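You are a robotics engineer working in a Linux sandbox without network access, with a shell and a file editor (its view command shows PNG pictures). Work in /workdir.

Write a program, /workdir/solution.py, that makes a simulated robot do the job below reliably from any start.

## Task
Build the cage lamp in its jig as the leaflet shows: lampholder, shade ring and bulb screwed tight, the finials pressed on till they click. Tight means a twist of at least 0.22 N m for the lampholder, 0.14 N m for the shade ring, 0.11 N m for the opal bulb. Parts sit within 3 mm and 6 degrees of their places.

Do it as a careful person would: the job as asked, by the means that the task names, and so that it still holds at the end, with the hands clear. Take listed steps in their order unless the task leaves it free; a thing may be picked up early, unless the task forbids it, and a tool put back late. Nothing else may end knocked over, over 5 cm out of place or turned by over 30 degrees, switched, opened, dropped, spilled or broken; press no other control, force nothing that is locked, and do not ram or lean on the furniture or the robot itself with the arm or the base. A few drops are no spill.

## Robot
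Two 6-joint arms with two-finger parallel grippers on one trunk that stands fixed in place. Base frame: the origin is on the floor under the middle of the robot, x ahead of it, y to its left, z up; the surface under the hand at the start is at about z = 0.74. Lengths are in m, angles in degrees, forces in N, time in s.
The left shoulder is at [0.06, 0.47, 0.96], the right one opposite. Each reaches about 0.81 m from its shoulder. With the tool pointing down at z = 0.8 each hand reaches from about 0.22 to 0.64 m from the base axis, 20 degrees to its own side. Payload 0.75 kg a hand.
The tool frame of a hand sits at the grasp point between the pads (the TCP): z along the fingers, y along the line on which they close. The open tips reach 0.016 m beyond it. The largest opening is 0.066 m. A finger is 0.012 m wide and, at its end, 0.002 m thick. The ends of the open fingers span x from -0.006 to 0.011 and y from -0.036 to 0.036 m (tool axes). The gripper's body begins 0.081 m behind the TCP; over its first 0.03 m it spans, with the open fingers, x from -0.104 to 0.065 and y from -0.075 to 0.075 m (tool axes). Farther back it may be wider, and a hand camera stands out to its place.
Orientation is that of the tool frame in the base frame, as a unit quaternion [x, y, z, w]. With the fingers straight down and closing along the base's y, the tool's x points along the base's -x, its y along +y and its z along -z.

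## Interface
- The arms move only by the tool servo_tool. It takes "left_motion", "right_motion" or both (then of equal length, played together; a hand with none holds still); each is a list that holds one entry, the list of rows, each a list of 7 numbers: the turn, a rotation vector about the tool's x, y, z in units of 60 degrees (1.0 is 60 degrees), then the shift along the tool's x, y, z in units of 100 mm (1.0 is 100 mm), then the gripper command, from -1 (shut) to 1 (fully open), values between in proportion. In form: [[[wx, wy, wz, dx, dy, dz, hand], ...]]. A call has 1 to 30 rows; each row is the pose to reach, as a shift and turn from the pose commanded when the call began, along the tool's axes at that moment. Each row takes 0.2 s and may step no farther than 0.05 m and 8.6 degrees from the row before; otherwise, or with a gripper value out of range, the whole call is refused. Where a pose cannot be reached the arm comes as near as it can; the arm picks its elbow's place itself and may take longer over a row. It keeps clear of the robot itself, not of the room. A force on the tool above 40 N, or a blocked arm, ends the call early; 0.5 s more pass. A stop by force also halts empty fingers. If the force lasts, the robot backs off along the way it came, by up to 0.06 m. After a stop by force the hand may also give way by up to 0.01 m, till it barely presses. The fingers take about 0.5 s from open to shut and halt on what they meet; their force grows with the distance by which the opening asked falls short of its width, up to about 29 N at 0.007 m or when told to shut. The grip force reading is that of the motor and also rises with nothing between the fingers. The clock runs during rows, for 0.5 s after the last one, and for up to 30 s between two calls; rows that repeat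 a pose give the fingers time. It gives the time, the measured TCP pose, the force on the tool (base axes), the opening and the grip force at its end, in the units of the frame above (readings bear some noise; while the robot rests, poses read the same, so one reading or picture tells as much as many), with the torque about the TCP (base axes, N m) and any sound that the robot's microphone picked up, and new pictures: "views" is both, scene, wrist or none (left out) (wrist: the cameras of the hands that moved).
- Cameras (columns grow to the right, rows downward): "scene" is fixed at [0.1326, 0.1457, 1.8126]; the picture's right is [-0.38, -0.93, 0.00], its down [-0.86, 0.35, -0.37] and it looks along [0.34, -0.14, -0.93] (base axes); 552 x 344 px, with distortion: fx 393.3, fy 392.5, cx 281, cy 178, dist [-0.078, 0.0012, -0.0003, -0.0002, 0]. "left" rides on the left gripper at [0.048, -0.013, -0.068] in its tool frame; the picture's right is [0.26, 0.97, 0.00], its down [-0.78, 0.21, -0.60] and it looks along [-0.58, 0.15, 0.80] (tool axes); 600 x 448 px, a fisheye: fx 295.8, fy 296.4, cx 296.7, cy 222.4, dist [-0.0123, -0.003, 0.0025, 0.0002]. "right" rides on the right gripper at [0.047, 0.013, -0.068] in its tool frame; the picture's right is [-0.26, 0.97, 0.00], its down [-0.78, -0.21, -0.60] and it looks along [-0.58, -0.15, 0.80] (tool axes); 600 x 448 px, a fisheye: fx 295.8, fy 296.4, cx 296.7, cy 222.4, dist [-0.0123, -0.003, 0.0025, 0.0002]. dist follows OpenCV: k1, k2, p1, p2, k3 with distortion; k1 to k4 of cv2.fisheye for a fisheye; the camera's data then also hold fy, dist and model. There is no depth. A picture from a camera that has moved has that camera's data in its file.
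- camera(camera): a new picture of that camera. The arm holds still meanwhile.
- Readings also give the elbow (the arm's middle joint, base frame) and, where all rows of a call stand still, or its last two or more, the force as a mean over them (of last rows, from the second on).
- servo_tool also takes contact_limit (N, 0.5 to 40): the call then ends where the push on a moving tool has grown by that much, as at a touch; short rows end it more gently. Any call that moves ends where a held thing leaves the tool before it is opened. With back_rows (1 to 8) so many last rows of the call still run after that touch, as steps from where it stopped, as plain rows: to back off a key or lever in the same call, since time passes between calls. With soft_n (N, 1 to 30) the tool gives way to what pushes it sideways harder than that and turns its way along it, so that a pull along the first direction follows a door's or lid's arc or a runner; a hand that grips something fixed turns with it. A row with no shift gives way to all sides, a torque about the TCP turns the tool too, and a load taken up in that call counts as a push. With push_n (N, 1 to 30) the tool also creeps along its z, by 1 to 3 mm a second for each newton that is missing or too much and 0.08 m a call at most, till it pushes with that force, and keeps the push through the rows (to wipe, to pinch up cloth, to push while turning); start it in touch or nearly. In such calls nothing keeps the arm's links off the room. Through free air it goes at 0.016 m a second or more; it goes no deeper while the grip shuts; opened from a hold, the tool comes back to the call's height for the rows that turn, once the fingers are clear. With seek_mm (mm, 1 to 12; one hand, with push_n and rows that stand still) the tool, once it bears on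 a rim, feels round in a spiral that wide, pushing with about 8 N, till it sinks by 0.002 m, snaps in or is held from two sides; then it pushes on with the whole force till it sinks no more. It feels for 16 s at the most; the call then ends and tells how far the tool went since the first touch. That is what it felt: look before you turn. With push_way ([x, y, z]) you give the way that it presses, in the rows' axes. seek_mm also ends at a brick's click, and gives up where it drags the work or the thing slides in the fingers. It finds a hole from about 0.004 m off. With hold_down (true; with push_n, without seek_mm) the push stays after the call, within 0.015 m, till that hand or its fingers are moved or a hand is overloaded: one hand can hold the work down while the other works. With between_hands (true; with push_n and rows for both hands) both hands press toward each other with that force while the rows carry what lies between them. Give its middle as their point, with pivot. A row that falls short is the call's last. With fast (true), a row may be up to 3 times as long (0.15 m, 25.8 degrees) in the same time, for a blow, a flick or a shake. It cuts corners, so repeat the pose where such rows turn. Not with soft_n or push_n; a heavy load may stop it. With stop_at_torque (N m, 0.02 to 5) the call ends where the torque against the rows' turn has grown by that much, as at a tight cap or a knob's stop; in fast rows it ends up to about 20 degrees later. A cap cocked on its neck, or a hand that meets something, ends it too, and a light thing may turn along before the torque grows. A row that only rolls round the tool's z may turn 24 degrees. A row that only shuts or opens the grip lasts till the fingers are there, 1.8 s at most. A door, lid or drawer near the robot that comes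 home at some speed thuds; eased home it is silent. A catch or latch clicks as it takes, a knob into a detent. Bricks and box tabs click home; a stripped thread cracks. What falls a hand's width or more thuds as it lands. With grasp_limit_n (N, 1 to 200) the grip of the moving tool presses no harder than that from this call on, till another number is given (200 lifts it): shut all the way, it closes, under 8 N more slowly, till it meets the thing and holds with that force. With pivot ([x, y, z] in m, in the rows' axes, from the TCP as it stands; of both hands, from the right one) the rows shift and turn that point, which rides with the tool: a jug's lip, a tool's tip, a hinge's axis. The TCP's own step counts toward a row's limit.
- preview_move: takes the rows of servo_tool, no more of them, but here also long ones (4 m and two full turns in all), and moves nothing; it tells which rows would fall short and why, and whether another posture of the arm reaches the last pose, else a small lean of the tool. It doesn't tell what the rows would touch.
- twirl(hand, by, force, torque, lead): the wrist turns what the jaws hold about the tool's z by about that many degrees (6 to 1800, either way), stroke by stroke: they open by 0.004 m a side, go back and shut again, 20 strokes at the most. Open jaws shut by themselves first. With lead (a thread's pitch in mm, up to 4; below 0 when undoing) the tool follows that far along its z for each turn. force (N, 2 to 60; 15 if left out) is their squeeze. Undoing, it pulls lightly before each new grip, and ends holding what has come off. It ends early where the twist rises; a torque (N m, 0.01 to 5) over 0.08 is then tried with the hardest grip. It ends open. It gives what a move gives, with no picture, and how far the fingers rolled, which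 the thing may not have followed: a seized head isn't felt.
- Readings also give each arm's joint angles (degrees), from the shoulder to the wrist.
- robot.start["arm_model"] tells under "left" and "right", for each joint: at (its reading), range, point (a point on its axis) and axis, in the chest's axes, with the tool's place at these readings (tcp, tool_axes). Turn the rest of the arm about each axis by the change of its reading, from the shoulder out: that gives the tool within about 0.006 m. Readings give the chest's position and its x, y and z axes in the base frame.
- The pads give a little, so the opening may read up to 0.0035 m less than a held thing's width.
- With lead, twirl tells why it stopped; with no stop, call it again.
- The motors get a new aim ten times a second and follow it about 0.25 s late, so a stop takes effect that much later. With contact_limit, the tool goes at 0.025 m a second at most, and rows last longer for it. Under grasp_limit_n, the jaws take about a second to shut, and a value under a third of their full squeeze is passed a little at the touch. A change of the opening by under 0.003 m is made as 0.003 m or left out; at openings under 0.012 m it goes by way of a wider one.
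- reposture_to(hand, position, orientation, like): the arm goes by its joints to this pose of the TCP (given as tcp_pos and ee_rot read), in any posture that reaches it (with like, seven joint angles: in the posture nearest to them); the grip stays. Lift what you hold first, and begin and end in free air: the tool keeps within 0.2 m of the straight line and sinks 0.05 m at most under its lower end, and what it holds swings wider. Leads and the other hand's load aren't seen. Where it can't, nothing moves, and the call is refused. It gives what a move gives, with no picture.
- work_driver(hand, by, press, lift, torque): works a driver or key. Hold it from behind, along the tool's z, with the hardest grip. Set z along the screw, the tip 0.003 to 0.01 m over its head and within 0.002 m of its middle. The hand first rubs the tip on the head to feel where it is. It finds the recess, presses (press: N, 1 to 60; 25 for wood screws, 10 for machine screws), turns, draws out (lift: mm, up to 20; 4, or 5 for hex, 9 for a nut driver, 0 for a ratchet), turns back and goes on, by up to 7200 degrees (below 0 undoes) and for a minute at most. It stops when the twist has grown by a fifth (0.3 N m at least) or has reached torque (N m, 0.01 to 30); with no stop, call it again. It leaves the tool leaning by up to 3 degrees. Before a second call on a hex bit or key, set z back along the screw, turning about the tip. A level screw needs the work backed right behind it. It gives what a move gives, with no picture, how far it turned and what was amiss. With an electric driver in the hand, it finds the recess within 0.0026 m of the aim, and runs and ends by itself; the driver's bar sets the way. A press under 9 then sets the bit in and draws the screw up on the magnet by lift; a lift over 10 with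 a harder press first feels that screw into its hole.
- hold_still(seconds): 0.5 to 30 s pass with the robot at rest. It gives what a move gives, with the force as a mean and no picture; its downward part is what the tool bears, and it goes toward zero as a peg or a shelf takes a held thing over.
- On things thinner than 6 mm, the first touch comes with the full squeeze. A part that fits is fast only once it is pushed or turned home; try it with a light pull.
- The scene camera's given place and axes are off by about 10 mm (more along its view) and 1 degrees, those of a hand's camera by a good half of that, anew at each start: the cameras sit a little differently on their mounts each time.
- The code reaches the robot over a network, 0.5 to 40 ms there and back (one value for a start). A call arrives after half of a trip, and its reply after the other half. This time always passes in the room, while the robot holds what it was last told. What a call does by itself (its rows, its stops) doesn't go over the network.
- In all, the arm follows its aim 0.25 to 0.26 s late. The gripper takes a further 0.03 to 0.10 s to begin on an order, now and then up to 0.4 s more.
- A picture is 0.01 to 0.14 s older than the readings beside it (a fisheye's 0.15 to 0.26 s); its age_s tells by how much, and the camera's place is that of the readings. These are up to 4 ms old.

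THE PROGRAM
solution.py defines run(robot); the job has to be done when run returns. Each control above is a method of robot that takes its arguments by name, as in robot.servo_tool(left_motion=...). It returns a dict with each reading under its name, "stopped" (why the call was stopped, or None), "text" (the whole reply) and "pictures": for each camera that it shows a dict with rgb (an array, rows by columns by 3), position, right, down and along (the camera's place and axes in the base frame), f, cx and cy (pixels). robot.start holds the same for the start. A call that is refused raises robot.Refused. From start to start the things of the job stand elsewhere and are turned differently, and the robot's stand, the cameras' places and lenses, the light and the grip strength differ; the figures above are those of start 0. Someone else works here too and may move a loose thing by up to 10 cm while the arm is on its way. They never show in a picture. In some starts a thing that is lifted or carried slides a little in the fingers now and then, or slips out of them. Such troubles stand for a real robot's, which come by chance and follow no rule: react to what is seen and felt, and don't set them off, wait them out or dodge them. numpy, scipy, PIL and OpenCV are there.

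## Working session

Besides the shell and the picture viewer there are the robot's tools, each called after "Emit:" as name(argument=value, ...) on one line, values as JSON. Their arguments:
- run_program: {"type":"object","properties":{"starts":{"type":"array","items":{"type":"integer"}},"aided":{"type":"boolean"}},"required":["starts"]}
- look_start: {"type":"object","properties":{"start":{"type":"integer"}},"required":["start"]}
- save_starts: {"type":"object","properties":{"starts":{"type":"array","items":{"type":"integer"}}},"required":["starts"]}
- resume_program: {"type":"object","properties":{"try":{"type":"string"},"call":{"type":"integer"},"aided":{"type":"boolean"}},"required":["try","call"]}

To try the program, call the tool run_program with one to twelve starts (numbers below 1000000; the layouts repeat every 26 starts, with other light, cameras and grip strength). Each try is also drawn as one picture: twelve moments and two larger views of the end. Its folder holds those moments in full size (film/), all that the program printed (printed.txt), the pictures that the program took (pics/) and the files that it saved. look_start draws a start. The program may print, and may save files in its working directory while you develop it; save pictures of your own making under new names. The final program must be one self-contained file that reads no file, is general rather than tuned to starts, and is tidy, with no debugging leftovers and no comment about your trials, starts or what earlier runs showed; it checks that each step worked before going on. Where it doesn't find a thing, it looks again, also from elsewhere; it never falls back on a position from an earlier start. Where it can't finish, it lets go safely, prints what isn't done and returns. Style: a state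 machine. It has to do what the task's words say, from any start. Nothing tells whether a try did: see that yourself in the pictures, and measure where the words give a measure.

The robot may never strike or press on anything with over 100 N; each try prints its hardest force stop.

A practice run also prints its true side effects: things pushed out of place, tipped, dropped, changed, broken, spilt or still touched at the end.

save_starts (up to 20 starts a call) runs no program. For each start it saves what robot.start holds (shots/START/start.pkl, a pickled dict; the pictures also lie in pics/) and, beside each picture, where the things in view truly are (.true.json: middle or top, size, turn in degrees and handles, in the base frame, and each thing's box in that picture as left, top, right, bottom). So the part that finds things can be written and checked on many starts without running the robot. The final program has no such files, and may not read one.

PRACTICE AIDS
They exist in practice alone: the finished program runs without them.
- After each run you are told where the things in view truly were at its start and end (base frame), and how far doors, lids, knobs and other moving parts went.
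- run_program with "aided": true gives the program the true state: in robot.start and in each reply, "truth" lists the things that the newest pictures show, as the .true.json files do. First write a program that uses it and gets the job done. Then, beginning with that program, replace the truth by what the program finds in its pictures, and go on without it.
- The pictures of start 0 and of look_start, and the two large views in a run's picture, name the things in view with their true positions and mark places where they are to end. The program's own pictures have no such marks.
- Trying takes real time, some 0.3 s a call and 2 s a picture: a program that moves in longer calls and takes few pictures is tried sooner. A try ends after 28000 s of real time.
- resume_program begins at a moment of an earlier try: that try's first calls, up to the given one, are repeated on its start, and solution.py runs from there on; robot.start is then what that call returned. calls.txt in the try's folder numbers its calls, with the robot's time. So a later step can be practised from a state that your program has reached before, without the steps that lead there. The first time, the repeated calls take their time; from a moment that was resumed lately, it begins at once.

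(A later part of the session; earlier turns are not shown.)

```bash
cd /workdir; for n in 0 14 15 17; do echo == $n; grep -A12 "SETBACK the rib did not" runs/017_start$n/log.txt | grep -v camera | sed -E 's/ T\[.*//; s/ [0-9.]+s servo//' | cut -c1-220; done; sed -n '/^class Fit/,$p' src/d_vision.py
```

```text
== 0
  SETBACK the rib did not go in
RECOVER rib (call 125, 303s, cpu 47) wall 04:39:44
  128 l6  seat[5.3 3.0 29.8][0.2 4.8 0.7] w5.0 F[6 -5 0]
BRING rib (call 128, 305s, cpu 47) wall 04:39:47
  129 l10  seat[-0.3 0.5 28.8][0.4 0.2 0.1] w5.0 F[5 -6 -1]
ALIGN rib (call 129, 308s, cpu 47) wall 04:39:51
  FIT 0132_24_rib 3 rib 0.83/443 d[3.6 0.4 -1.6][0.2 -1.7 0.5] | jig 0.80/220 | cord grip 0.00/0 hub 0.91/323 d[-0.2 -0.3 0.0][0.2 -0.2 -0.1] drift [-0.2 -1.1 0.5 -0.4 0.7 0.7 -0.4 0.6 0.7]
PROBE rib (call 129, 308s, cpu 48) wall 04:39:58
  133 l10  seat[6.5 2.2 19.4][-0.3 -0.5 0.4] w5.0 F[6 -7 1]
== 14
  SETBACK the rib did not go in
RECOVER rib (call 173, 435s, cpu 55) wall 04:42:54
  176 l6  seat[7.1 2.3 28.3][-0.5 4.2 0.6] w5.1 F[5 -4 -0]
BRING rib (call 176, 437s, cpu 55) wall 04:42:58
  177 r17   w65.6 F[8 8 2]
  178 r17   w65.6 F[-3 -0 -1]
  179 l7  seat[0.1 2.6 27.9][0.2 0.3 -0.0] w5.1 F[5 -6 -1]
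ALIGN rib (call 179, 447s, cpu 55) wall 04:43:11
  181 r26   w65.6 F[3 0 -0]
  FIT 0183_27_rib 3 rib 0.76/433 d[4.3 0.1 -1.3][-0.3 -1.8 1.5] | jig 0.34/30 | cord grip 0.00/0 hub 0.83/272 d[-0.2 -0.0 0.0][0.0 -0.2 -1.1] drift [-1.4 -1.3 -0.9 -1.0 0.6 -0.2 -1.0 0.7 -0.1]
== 15
  SETBACK the rib did not go in
RECOVER rib (call 210, 459s, cpu 57) wall 04:44:34
  213 r5  seat[-0.9 2.5 32.4][-4.3 1.6 0.2] w5.1 F[4 7 0]
BRING rib (call 213, 461s, cpu 57) wall 04:44:37
  214 r9  seat[-0.3 -0.0 30.7][0.2 0.3 -0.3] w5.1 F[-1 -2 0]
ALIGN rib (call 214, 463s, cpu 57) wall 04:44:41
  216 l26   w65.8 F[4 -2 -1]
  FIT 0218_42_rib 3 rib 0.81/421 d[1.8 1.7 -0.9][1.3 -0.6 0.4] | jig 0.70/373 | cord grip 0.51/10 hub 0.76/268 d[-0.1 -0.3 0.0][-0.1 1.0 0.5] drift [-0.3 0.8 -2.1 -0.8 -2.3 0.3 -0.8 -2.2 0.4]
PROBE rib (call 216, 469s, cpu 57) wall 04:44:55
  219 r6  seat[-0.5 0.7 23.3][0.4 0.1 -0.2] w5.1 F[6 8 -1]
--
  SETBACK the rib did not go in
RECOVER rib (call 232, 492s, cpu 59) wall 04:45:53
  235 r5  seat[-2.1 6.5 34.4][0.9 5.2 -1.2] w5.1 F[3 4 1]
REPLAN rib (call 235, 494s, cpu 59) wall 04:45:56
BRING rib (call 235, 494s, cpu 59) wall 04:45:56
  236 r11  seat[-1.5 0.0 33.0][0.2 0.2 0.1] w5.1 F[-3 -4 -0]
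ALIGN rib (call 236, 497s, cpu 59) wall 04:46:01
  FIT 0239_48_rib 3 rib 0.80/422 d[0.0 1.2 -0.8][1.1 0.2 0.0] | jig 0.70/370 | cord grip 0.31/9 hub 0.73/253 d[-0.1 -0.2 0.0][0.0 1.1 0.0] drift [-0.2 1.1 -1.4 -0.4 -2.8 0.1 -0.4 -2.3 0.3]
PROBE rib (call 236, 497s, cpu 59) wall 04:46:07
  240 r5  seat[-0.9 0.5 23.5][0.0 0.2 0.0] w5.1 F[-2 -4 1]
== 17
  SETBACK the rib did not go in
RECOVER rib (call 235, 560s, cpu 76) wall 04:47:45
  238 r5  seat[1.4 -0.3 31.2][-4.2 -0.5 1.5] w4.0 F[-1 -2 -4]
BRING rib (call 238, 562s, cpu 76) wall 04:47:50
  239 r8  seat[0.7 0.2 30.9][-0.2 0.2 0.0] w4.0 F[1 4 -2]
ALIGN rib (call 239, 564s, cpu 76) wall 04:47:53
  FIT 0242_50_rib 3 rib 0.70/495 d[-0.9 0.8 -0.2][0.7 0.4 -0.0] | jig 0.70/327 | cord grip 0.00/0 hub 0.82/266 d[0.2 -0.1 0.0][-0.2 0.1 0.5] drift [-0.5 0.6 -1.0 -0.2 0.9 -1.2 -0.2 0.9 -1.1]
PROBE rib (call 239, 564s, cpu 77) wall 04:48:00
  243 r5  seat[0.4 1.6 22.8][0.2 0.0 0.0] w4.0 F[5 8 -0]
  244 r7  seat[-0.8 0.3 16.4][-0.1 -0.2 0.2] w4.0 F[-4 -5 -3]
--
  SETBACK the rib did not go in
RECOVER rib (call 260, 601s, cpu 78) wall 04:49:29
  263 r6  seat[0.2 3.7 32.6][0.1 4.0 0.1] w4.0 F[-5 -7 -5]
REPLAN rib (call 263, 603s, cpu 78) wall 04:49:34
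BRING rib (call 263, 603s, cpu 78) wall 04:49:34
  264 r9  seat[0.9 1.2 30.4][-0.1 0.1 0.1] w4.0 F[4 5 -1]
ALIGN rib (call 264, 605s, cpu 78) wall 04:49:37
  FIT 0267_56_rib 3 rib 0.73/376 d[0.7 -0.5 -0.5][-0.0 -0.2 0.2] | jig 0.72/331 | cord grip 0.00/0 hub 0.82/253 d[0.1 0.1 0.0][-0.2 0.1 0.7] drift [-0.9 1.3 -0.0 -0.6 1.2 -1.0 -0.6 1.2 -1.0]
PROBE rib (call 264, 605s, cpu 79) wall 04:49:44
  268 r5  seat[0.0 1.5 25.5][0.1 -0.1 -0.0] w4.0 F[-2 -3 -3]
class Fit:
    """Sets the poses of some things so that their edges agree with the views. Each view may have
    drifted a little, which the landmarks among the things tell."""

    def __init__(self, guesses, views, spheres_without, drift=0.0006, landmarks=()):
        self.guesses, self.views, self.drift = guesses, views, drift
        self.screens = {thing: spheres_without(thing) for guess in guesses for thing in guess.things}
        self.drifts = np.zeros((len(views), 3))
        for k, view in enumerate(views if landmarks else ()):
            self.drifts[k] = drift * Guess(landmarks, freedom(drift, lift=drift)).search([view], [0], self.screens)
        for guess in guesses:
            if guess.ways.size:
                guess.search(views, self.drifts, self.screens)
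        for _ in range(2):
            self.refine()
        self.places = {thing: guess.move @ thing.place for guess in guesses for thing in guess.things}

    def refine(self):
        state = np.concatenate([guess.amounts for guess in self.guesses] + [self.drifts.ravel() / self.drift])
        ends = np.cumsum([0] + [len(guess.amounts) for guess in self.guesses] + [3] * len(self.views))
        blocks = []
        for k, guess in enumerate(self.guesses):
            for n, (view, drift) in enumerate(zip(self.views, self.drifts), len(self.guesses)):
                reach = int(np.clip(0.003 * view.focal[0] / norm(view.eye - guess.pivot), 6, 14))
                for thing, trace in zip(guess.things, guess.traces(view, drift, self.screens, reach, 300)):
                    slopes = np.zeros((len(trace.points), len(state)))
                    slopes[:, ends[k]:ends[k + 1]] = guess.slopes(trace)
                    slopes[:, ends[n]:ends[n + 1]] = trace.slide * self.drift
                    blocks.append((thing, trace, slopes))
        change = np.zeros(len(state))
        for width in (2, 2, 1.5, 1.2, 1, 0.8, 0.8, 0.8):
            normal, pull = np.eye(len(state)), -state
            for _, trace, slopes in blocks:
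                fits = trace.agreement(slopes @ change, width)
                weights = 0.4 * trace.strengths * fits / (fits.sum(1, keepdims=True) + 0.1)
                weights /= 1 + (trace.ROUGHNESS * trace.scale[:, None]) ** 2
                normal += slopes.T @ (slopes * weights.sum(1)[:, None])
                pull += slopes.T @ (weights * trace.steps).sum(1)
            change = np.linalg.solve(normal, pull)
        for k, guess in enumerate(self.guesses):
            guess.amounts = (state + change)[ends[k]:ends[k + 1]]
        self.drifts = (state + change)[ends[len(self.guesses)]:].reshape(-1, 3) * self.drift
        self.seen, met = Counter(), Counter()
        for thing, trace, slopes in blocks:
            self.seen[thing] += trace.outline.sum()
            met[thing] += trace.agreement(slopes @ change, 1.2).max(1)[trace.outline].sum()
        self.support = {thing: met[thing] / (count + 3) for thing, count in self.seen.items()}
```

```bash
cd /workdir; for n in 14 17; do echo == $n; sed -n '/PROBE hoop/,$p' runs/017_start$n/log.txt | grep -v camera | sed -E 's/ [0-9.]+s servo//; s/stops so far.*//; s/ wall.*//' | cut -c1-200 | head -62; done
```

```text
== 14
PROBE hoop (call 343, 798s, cpu 92)
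  345 r11  seat[-0.1 -0.4 8.1][-0.7 0.8 -0.3] w9.6 F[1 2 -4] T[0.11 0.00 -0.05]   
  348 r9  seat[0.5 0.1 3.7][-0.2 0.3 -0.3] w9.6 F[8 10 1] T[-0.12 0.32 0.02]   
  351 r7  seat[0.1 -0.2 1.4][0.4 -0.5 -0.3] w9.6 F[-2 -3 -1] T[-0.06 0.07 0.01]   
  FIT 0355_64_hoop 2 hoop 0.71/252 d[-0.1 0.2 -0.6][-0.4 0.1 0.3] | rib 0.77/208 d[-0.2 0.1 0.2][0.5 -0.2 -2.4] | rib 0.89/68 d[-0.1 -0.0 0.2][0.3 -0.2 -1.3] | rib 0.76/165 d[-0.5 0.3 0.1][0.0 0.3 -1.
RELEASE hoop (call 351, 806s, cpu 92)
  356 r1 grasp_limit_n=200  hold[0.5 1.6 -0.7][3.6 -0.5 -0.9] w26.6 F[-2 -3 -0] T[0.02 0.10 0.02]   
  357 r7  hold[0.6 5.6 -52.3][3.6 -0.5 -0.9] w26.6 F[-5 -6 -4] T[0.17 -0.08 -0.03]   
VERIFY hoop (call 357, 809s, cpu 92)
  FIT 0359_65_hoop 2 hoop 0.70/357 d[1.0 1.0 1.3][-0.2 -0.0 0.1] | jig 0.67/56 | cord grip 0.00/0 hub 0.71/125 d[0.0 -0.1 0.0][0.1 0.0 -1.5] drift [-0.4 0.5 -0.0 -2.2 -1.3 -0.5]
  FIT 0359_66_hoop 2 hoop 0.24/360 d[0.4 0.7 -4.8][1.5 0.8 1.7] | jig 0.63/51 | cord grip 0.00/0 hub 0.67/128 d[0.1 0.0 0.0][-0.2 0.2 -0.9] drift [-0.2 -0.6 -1.2 0.1 0.2 -1.0]
CHOOSE hoop (call 357, 809s, cpu 93)
  PLAN finial left cost 3.6 lean 0>0
FETCH finial (call 357, 809s, cpu 97)
  360 l16  hold[-3.1 1.1 -49.6][0.0 -0.1 0.1] w32.6 F[6 -3 -1] T[0.10 0.10 -0.06]   
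  FIT 0361_67_finial 1 finial 0.70/39 d[-0.8 0.1 0.0][0.0 0.0 0.0] drift [-0.2 0.0 0.2]
GRASP finial (call 360, 818s, cpu 97)
  362 l9  hold[-0.4 -0.5 0.5][0.0 0.2 0.0] w32.6 F[-2 1 -2] T[0.03 -0.07 -0.02]   
  363 l1 grasp_limit_n=200  hold[-0.7 -0.4 0.4][0.1 0.1 0.0] w13.8 F[-1 0 0] T[-0.03 -0.16 0.00]   
  364 l8  seat[120.6 177.3 36.2][-0.3 0.0 30.2] w13.8 F[1 -1 -0] T[0.20 0.15 -0.06]   
BRING finial (call 364, 823s, cpu 97)
  365 l16  seat[-73.2 -55.4 125.0][-30.9 19.4 12.6] w13.4 F[-4 8 1] T[-0.03 -0.04 0.11]   
  366 l15  seat[-0.7 -0.4 12.6][-0.4 0.0 0.0] w13.4 F[3 -4 -1] T[0.14 0.17 0.01]   
SET_DOWN finial (call 366, 831s, cpu 98)
  367 l7  seat[0.3 -0.9 -0.7][-0.3 -0.2 -0.0] w13.4 F[-2 5 -0] T[-0.04 -0.04 0.01]   
  368 l1 grasp_limit_n=200  hold[-0.8 -0.2 0.4][0.2 0.1 -0.0] w32.6 F[-2 3 1] T[0.00 -0.03 -0.05]   
  369 l7  hold[-1.6 1.2 -51.2][0.0 -0.2 -0.1] w32.6 F[-1 4 -1] T[-0.18 -0.12 -0.02]   
TIDY finial (call 369, 836s, cpu 98)
CHOOSE finial (call 369, 836s, cpu 98)
  PLAN finial right cost 1.6 lean 36>35
FETCH finial (call 369, 836s, cpu 101)
  370 l26   w32.6 F[-1 -0 -2] T[0.03 -0.24 -0.01]   
  371 r20  hold[-2.4 -2.2 -52.9][0.5 -0.2 -0.0] w32.6 F[1 1 -1] T[-0.05 0.18 0.06]   
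  FIT 0372_68_finial 1 finial 0.74/60 d[-1.0 0.2 0.0][0.0 0.0 0.0] drift [-0.3 0.0 -0.1]
GRASP finial (call 371, 850s, cpu 102)
  373 r11  hold[-1.0 0.3 0.0][0.0 0.2 -0.1] w32.6 F[-4 -5 0] T[0.09 -0.12 -0.17]   
  374 r1 grasp_limit_n=200  hold[-1.7 -0.1 -0.4][-0.0 -0.1 -0.3] w13.8 F[-0 2 -0] T[0.00 -0.19 -0.03]   
  375 r8  seat[-259.1 97.9 -221.6][0.2 -1.3 59.3] w13.8 F[0 2 -2] T[-0.04 0.00 0.05]   
BRING finial (call 375, 856s, cpu 102)
  376 r17  seat[-239.3 81.8 -20.5][-5.8 4.2 22.7] w13.8 F[-3 -8 -2] T[0.19 -0.02 -0.04]   
  377 r17  seat[1.3 -2.4 18.9][-0.4 0.4 0.2] w13.8 F[5 5 1] T[-0.11 0.15 0.03]   
ALIGN finial (call 377, 864s, cpu 102)
  379 l21   w65.6 F[2 -1 -0] T[0.06 -0.06 0.05]   
  FIT 0380_69_finial 2 finial 0.86/96 d[-1.9 0.0 -0.9][-0.7 0.8 0.0] | rib 0.73/210 d[0.1 0.0 0.8][-0.2 0.2 -1.0] | jig 0.00/0 | cord grip 0.00/0 hub 0.54/20 d[0.1 -0.0 0.0][0.1 0.1 -0.2] drift [2.0 -
PROBE finial (call 379, 869s, cpu 103)
  381 r8  seat[-0.3 -0.1 13.0][-0.0 0.0 0.2] w13.8 F[-3 -2 -2] T[-0.01 -0.11 -0.02]   
  383 r9  seat[0.2 0.2 1.7][0.1 -0.2 -0.0] w13.8 F[12 9 5] T[-0.07 0.18 0.00]   
  385 r5  seat[5.8 -4.3 -0.7][0.1 -0.6 -0.6] w13.8 F[5 3 3] T[0.19 -0.05 -0.04]   
  FIT 0388_70_finial 2 finial 0.88/90 d[0.1 -0.6 0.7][-1.0 0.8 0.0] | rib 0.47/197 d[0.3 0.0 1.6][-1.1 2.0 -0.8] | jig 0.00/0 | cord grip 0.00/0 hub 0.26/19 d[-0.0 0.0 -0.0][-0.0 -0.0 0.1] drift [1.7 
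  389 r24  seat[5.4 -0.0 3.5][-0.0 -0.3 -0.0] w13.8 F[13 9 5] T[-0.07 0.09 0.02]   
  391 r10  seat[3.7 -3.1 3.0][0.8 -0.9 -0.4] w13.8 F[2 1 4] T[0.05 -0.18 -0.05]   
  FIT 0394_71_finial 2 finial 0.88/100 d[-0.4 -0.0 1.2][0.3 -0.0 -0.0] | rib 0.36/214 d[0.2 0.1 0.1][0.5 0.9 -0.6] | jig 0.00/0 | cord grip 0.00/0 hub 0.32/14 d[0.0 0.0 0.0][0.0 0.0 -0.2] drift [1.4 0
  395 r18  seat[5.8 -2.2 11.3][-0.1 -1.0 -0.1] w13.8 F[-1 -1 3] T[0.05 -0.18 -0.02]   
  FIT 0398_72_finial 2 finial 0.85/99 d[0.2 -0.2 0.8][-0.1 -0.1 0.0] | rib 0.23/185 d[0.2 0.1 -0.3][0.1 1.8 -0.6] | jig 0.12/8 | cord grip 0.00/0 hub 0.14/4 d[0.0 -0.0 0.0][0.0 0.0 0.0] drift [1.4 0.2
  399 r5  seat[9.8 -5.8 26.3][1.0 -1.4 -0.8] w13.8 F[10 6 9] T[0.02 0.08 -0.02]   
  401 r15  seat[12.8 -5.6 24.0][0.8 -2.1 -0.1] w13.8 F[10 5 16] T[-0.05 -0.03 -0.04]   heard: snap 
  FIT 0404_73_finial 2 finial 0.86/96 d[-0.9 -0.7 0.3][-1.1 1.8 0.1] | rib 0.22/71 d[0.2 0.2 -0.3][0.2 -0.7 2.3] | jig 0.24/12 | cord grip 0.00/0 hub 0.00/0 d[0.0 0.0 0.0][0.0 0.0 0.0] drift [1.3 0.6 
  405 r18  seat[21.0 -11.1 51.1][2.7 -3.5 -1.9] w13.8 F[7 1 18] T[-0.22 0.13 0.00]   
  407 898.9s repos r  seat[20.2 -11.9 51.9][2.7 -3.3 -1.8] w13.8 F[-8 -8 -4] T[0.18 -0.19 -0.05]  
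  SETBACK the right arm did not get to its goal
RECOVER finial (call 407, 899s, cpu 104)
BRING finial (call 407, 899s, cpu 104)
== 17
PROBE hoop (call 288, 646s, cpu 87)
  290 r8  seat[-0.6 -0.7 14.9][-0.1 0.4 -0.4] w8.6 F[-1 -1 -3] T[0.22 0.02 -0.10]  
  293 r8  seat[0.3 -1.8 4.5][-0.3 0.3 -0.0] w8.6 F[-4 -4 -3] T[0.08 -0.05 -0.15]  
  296 r7  seat[-0.1 0.8 -0.3][0.1 -0.2 -0.1] w8.6 F[8 8 5] T[-0.32 0.08 0.08]  
  FIT 0300_62_hoop 2 hoop 0.70/178 d[-0.2 0.6 2.8][0.6 -0.2 -0.2] | rib 0.74/109 d[0.1 0.2 -1.1][-0.2 -0.4 -1.8] | rib 0.87/111 d[0.1 0.2 -0.4][0.1 0.5 0.8] | rib 0.79/113 d[0.0 0.1 -0.7][0.1 0.3 0.6]
RELEASE hoop (call 296, 653s, cpu 87)
  301 r1 grasp_limit_n=200  hold[-3.5 0.8 3.5][-1.0 -1.8 -1.7] w26.4 F[8 8 4] T[-0.15 0.13 0.10]  
  302 r7  hold[-2.0 1.1 -47.0][-1.2 -1.6 -1.9] w26.4 F[7 7 4] T[-0.04 0.14 0.10]  
VERIFY hoop (call 302, 656s, cpu 87)
  FIT 0304_63_hoop 2 hoop 0.67/236 d[-0.0 2.7 -3.9][0.5 0.1 -0.1] | jig 0.64/138 | cord grip 0.00/0 hub 0.35/114 d[0.6 0.2 0.1][-0.3 0.9 -0.4] drift [0.4 0.7 -3.1 2.0 -0.7 -1.5]
  FIT 0304_64_hoop 2 hoop 0.30/221 d[0.7 -0.9 -7.7][-0.4 -1.5 -0.7] | jig 0.64/149 | cord grip 0.07/15 hub 0.23/134 d[0.1 0.0 0.0][0.1 0.3 -0.2] drift [-0.3 0.3 -2.3 2.0 1.8 -0.9]
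CHOOSE hoop (call 302, 656s, cpu 88)
  PLAN finial left cost 0.7 lean 30>27
FETCH finial (call 302, 656s, cpu 90)
  305 l23  hold[0.1 1.5 -50.0][-0.1 0.4 -0.3] w33.0 F[-4 2 -2] T[-0.18 -0.18 -0.11]  
  FIT 0306_65_finial 1 finial 0.86/61 d[-1.4 0.6 0.0][0.0 0.0 0.0] drift [-0.4 0.1 0.1]
GRASP finial (call 305, 665s, cpu 90)
  307 l12  hold[0.9 -1.1 -0.6][-0.1 0.3 -0.3] w33.0 F[-7 4 -1] T[-0.13 -0.23 -0.10]  
  308 l4  hold[-1.4 -0.6 -1.3][0.2 -0.3 0.2] w33.0 F[-2 1 -1] T[-0.04 -0.09 -0.12]  
  309 l1 grasp_limit_n=200  hold[-1.6 -0.6 -1.3][0.2 -0.3 0.2] w13.9 F[1 -1 0] T[-0.05 0.02 -0.01]  
  310 l7  seat[266.1 223.4 -248.0][-0.7 0.5 64.6] w13.9 F[6 -2 -2] T[-0.09 -0.05 0.00]  
BRING finial (call 310, 672s, cpu 91)
  311 r29   w26.4 F[-0 0 -2] T[0.07 -0.11 0.05]  
  312 l25  seat[-3.0 -1.4 22.6][1.0 0.5 -0.4] w13.9 F[3 -6 0] T[-0.01 0.01 -0.01]  
ALIGN finial (call 312, 684s, cpu 91)
  314 r19   w65.3 F[2 1 1] T[-0.09 -0.01 0.08]  
  FIT 0315_66_finial 2 finial 0.87/110 d[1.2 -2.1 0.2][0.3 0.4 0.0] | rib 0.30/333 d[-0.4 0.0 -0.3][0.8 -1.0 -0.6] | jig 0.28/43 | cord grip 0.26/10 hub 0.23/130 d[0.0 -0.0 -0.0][0.1 0.0 -0.3] drift [
PROBE finial (call 314, 689s, cpu 91)
  316 l16  seat[0.8 0.4 2.9][0.0 0.0 0.1] w13.9 F[7 -8 4] T[0.20 0.21 -0.01]  
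  318 l6  seat[0.4 0.3 -4.9][0.2 -0.1 0.0] w13.9 F[0 -2 0] T[0.08 -0.03 0.00]  
  FIT 0321_67_finial 2 finial 0.88/109 d[-0.4 1.7 2.0][1.0 0.7 0.1] | rib 0.15/328 d[-0.4 -0.1 -0.1][0.1 -0.4 -0.7] | jig 0.34/102 | cord grip 0.20/29 hub 0.13/184 d[0.5 -0.4 0.1][0.1 0.3 0.4] drift [
  322 l29  seat[13.7 2.9 14.7][1.1 1.0 0.4] w13.9 F[-7 11 -8] T[-0.24 -0.14 -0.04]  
  324 l28  seat[-4.3 5.2 17.4][4.0 1.7 -0.3] w13.9 F[-4 8 -7] T[-0.28 -0.15 -0.05]  
  FIT 0327_68_finial 2 finial 0.83/118 d[-1.9 -3.1 -2.5][-1.3 -0.2 -0.0] | rib 0.16/209 d[-0.2 0.3 1.3][-0.9 2.3 -0.4] | jig 0.28/118 | cord grip 0.15/42 hub 0.15/146 d[0.3 -0.8 0.1][0.1 0.1 0.4] drif
  SETBACK the left arm cannot reach a pose
RECOVER finial (call 324, 707s, cpu 92)
BRING finial (call 324, 707s, cpu 92)
  SETBACK the left arm cannot reach a pose
RECOVER finial (call 324, 707s, cpu 92)
REPLAN finial (call 324, 707s, cpu 92)
BRING finial (call 324, 707s, cpu 95)
  328 r18   w65.3 F[-0 -1 1] T[0.05 0.14 0.02]  
  SETBACK no path was found for the left arm
RECOVER finial (call 328, 715s, cpu 103)
REPLAN finial (call 328, 715s, cpu 103)
BRING finial (call 328, 715s, cpu 104)
  SETBACK no path was found for the left arm
RECOVER finial (call 328, 715s, cpu 115)
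REPLAN finial (call 328, 715s, cpu 115)
BRING finial (call 328, 715s, cpu 118)
  SETBACK no path was found for the left arm
RECOVER finial (call 328, 715s, cpu 128)
REPLAN finial (call 328, 715s, cpu 128)
BRING finial (call 328, 715s, cpu 146)
  SETBACK no path was found for the left arm
RECOVER finial (call 328, 715s, cpu 157)
REPLAN finial (call 328, 715s, cpu 157)
BRING finial (call 328, 715s, cpu 158)
  SETBACK no path was found for the left arm
RECOVER finial (call 328, 715s, cpu 167)
REPLAN finial (call 328, 715s, cpu 167)
BRING finial (call 328, 715s, cpu 170)
```

```bash
cd /workdir; sed -n '/lost the rib/,$p' runs/017_start15/log.txt | grep -v camera | sed -E 's/ [0-9.]+s servo//; s/stops so far.*//; s/ wall.*//;s/ F\[.*T\[[^]]*\]//' | cut -c1-330 | grep -v "^  [0-9]* [lr][0-9]*   w6[0-9.]* *$" | head -70; grep -h "heard" runs/01*/log.txt | sed 's/.*heard/heard/' | cut -c1-40 | sort | uniq -c; grep -h "leant\|hardest press" runs/017*/log.txt | cut -c1-30,100-260 | head -20
```

```text
  SETBACK the right arm lost the rib
RECOVER rib (call 347, 722s, cpu 70)
  348 r1 grasp_limit_n=200  hold[0.2 -0.5 -0.5][-5.1 -0.4 -5.7] w21.7  
  349 r7  hold[1.2 -7.1 -48.3][-4.8 0.0 -5.5] w21.7  
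SEARCH rib (call 349, 725s, cpu 70)
  351 r20  hold[-1.0 -100.3 60.3][-17.3 -18.4 -53.9] w66.0  
  FIT 0352_70_rib 2 rib 0.22/242 d[-0.0 0.1 -0.2][0.4 0.6 0.3] | jig 0.45/251 | cord grip 0.09/3 hub 0.17/116 d[-0.2 -1.3 -0.1][0.1 -0.1 1.3] drift [0.8 -1.9 -0.2 -0.5 -0.8 -0.5]
  FIT 0352_71_rib 2 rib 0.21/348 d[0.2 0.0 0.0][-0.8 1.1 -0.5] | jig 0.46/418 | cord grip 0.00/0 hub 0.06/180 d[0.2 -0.6 -0.2][-0.1 -0.1 0.2] drift [-1.1 -0.8 2.4 0.0 0.4 -1.9]
  355 r21   w61.1 stopped in row 14 (right hand): the force on the tool passed its limit at 40 N (the readings are from after the stop); the commanded pose is now the measured one  
  356 740.7s repos r   w61.1  
  SETBACK the right arm stopped in row 14 (right hand): the force on the tool passed its limit at 40 N (the readings are from after the stop); the commanded pose is now the measured one
  358 r18   w66.0 stopped in row 3 (right hand): the arm was blocked (hand on something outside); the commanded pose is now the measured one  
  359 746.9s repos r   w66.0  
  SETBACK the right arm stopped in row 3 (right hand): the arm was blocked (hand on something outside); the commanded pose is now the measured one
TIDY  (call 362, 756s, cpu 76)
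CHOOSE  (call 362, 756s, cpu 76)
SEARCH_TABLE  (call 362, 756s, cpu 76)
  SETBACK no rib was found
RECOVER  (call 405, 850s, cpu 86)
CHOOSE  (call 405, 850s, cpu 86)
SEARCH_TABLE  (call 405, 850s, cpu 86)
  419 r12   w66.0  right hand out of reach, approached as far as the arm can: row 7 (row 7: joint 5 at its end (1 is at the shoulder); short by 0.009 m and 2.0 degrees)  
  420 880.1s repos r   w66.0  
  SETBACK the right arm fell short of a pose
RECOVER  (call 420, 880s, cpu 86)
CHOOSE  (call 420, 880s, cpu 86)
SEARCH_TABLE  (call 420, 880s, cpu 86)
  431 r12   w66.0  right hand out of reach, approached as far as the arm can: row 5 (row 5: joint 5 at its end (1 is at the shoulder); short by 0.009 m and 2.0 degrees)  
  432 900.0s repos r   w66.0  
  SETBACK the right arm fell short of a pose
RECOVER  (call 432, 900s, cpu 87)
CHOOSE  (call 432, 900s, cpu 87)
SEARCH_TABLE  (call 432, 900s, cpu 87)
CHOOSE  (call 471, 987s, cpu 96)
  PLAN rib right cost 9.5 lean 8>6
FETCH rib (call 471, 987s, cpu 96)
  473 r25  hold[0.3 -0.4 -47.8][-0.1 0.4 -0.2] w23.2   
  FIT 0474_72_rib 1 rib 0.34/89 d[2.7 2.3 1.0][0.0 -0.6 -0.3] drift [0.7 0.7 0.2]
  SETBACK the rib is not where it was
RECOVER rib (call 473, 995s, cpu 97)
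  475 r1 grasp_limit_n=200  hold[0.3 -0.4 -47.8][-0.1 0.4 -0.2] w23.2   
  476 r8  hold[1.1 -0.6 -97.0][-0.1 0.9 -0.2] w23.2   
SEARCH rib (call 476, 998s, cpu 97)
TIDY  (call 479, 1007s, cpu 99)
CHOOSE  (call 479, 1007s, cpu 99)
SEARCH_TABLE  (call 479, 1007s, cpu 99)
  489 r13   w66.0  right hand out of reach, approached as far as the arm can: row 9 (row 9: joint 5 at its end (1 is at the shoulder); short by 0.011 m and 4.0 degrees)  
  490 1029.9s repos r   w66.0  
  SETBACK the right arm fell short of a pose
RECOVER  (call 490, 1030s, cpu 100)
CHOOSE  (call 490, 1030s, cpu 100)
SEARCH_TABLE  (call 490, 1030s, cpu 100)
  497 r13   w66.0  right hand out of reach, approached as far as the arm can: row 7 (row 7: joint 5 at its end (1 is at the shoulder); short by 0.01 m and 3.0 degrees)  
  498 1044.7s repos r   w66.0  
  SETBACK the right arm fell short of a pose
RECOVER  (call 498, 1045s, cpu 100)
CHOOSE  (call 498, 1045s, cpu 100)
SEARCH_TABLE  (call 498, 1045s, cpu 100)
  503 r15   w66.0  right hand out of reach, approached as far as the arm can: row 7 (row 7: joint 5 at its end (1 is at the shoulder); short by 0.019 m and 4.0 degrees)  
  504 1055.6s repos r   w66.0  
  SETBACK the right arm fell short of a pose
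RECOVER  (call 504, 1056s, cpu 100)
CHOOSE  (call 504, 1056s, cpu 100)
FINISH  (call 504, 1056s, cpu 100)
      1 heard: snap stops so far: 1, the hardest
      1 heard: thud
  359 772.4s servo r9  hold[10e right wrist leant on something, up to 9 N
  360 773.2s repos r  hold[14.ight wrist leant on something, up to 8 N
  361 778.1s servo r4  hold[12 right wrist leant on something, up to 7 N
  362 778.9s repos r  hold[14. right wrist leant on something, up to 7 N
  363 783.7s servo r4  hold[13he right wrist leant on something, up to 6 N
  364 784.5s repos r  hold[15.he right wrist leant on something, up to 6 N
  378 830.5s servo r16  seat[-pped in row 12 (right hand): the arm was blocked (hand on something outside); the commanded pose is now the measured one  the right wrist leant on something, up 
  379 831.3s repos r  seat[-8.t press of base, trunk or arm so far: 43 N stops so far: 1
  380 848.7s servo r8  seat[-4est press of base, trunk or arm so far: 43 N stops so far: 1
  381 850.4s servo r6  seat[-1t press of base, trunk or arm so far: 43 N stops so far: 1
  382 851.4s servo r1 grasp_li 0.23 0.16]   hardest press of base, trunk or arm so far: 43 N stops so far: 1
  383 853.5s servo r8  hold[-1e right forearm leant on something, up to 9 N hardest press of base, trunk or arm so far: 43 N stops so far: 1
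  384 871.4s servo l4   w65.9 up to 8 N hardest press of base, trunk or arm so far: 43 N stops so far: 1
  385 878.1s servo r30   w31.8 up to 10 N hardest press of base, trunk or arm so far: 43 N stops so far: 1
```

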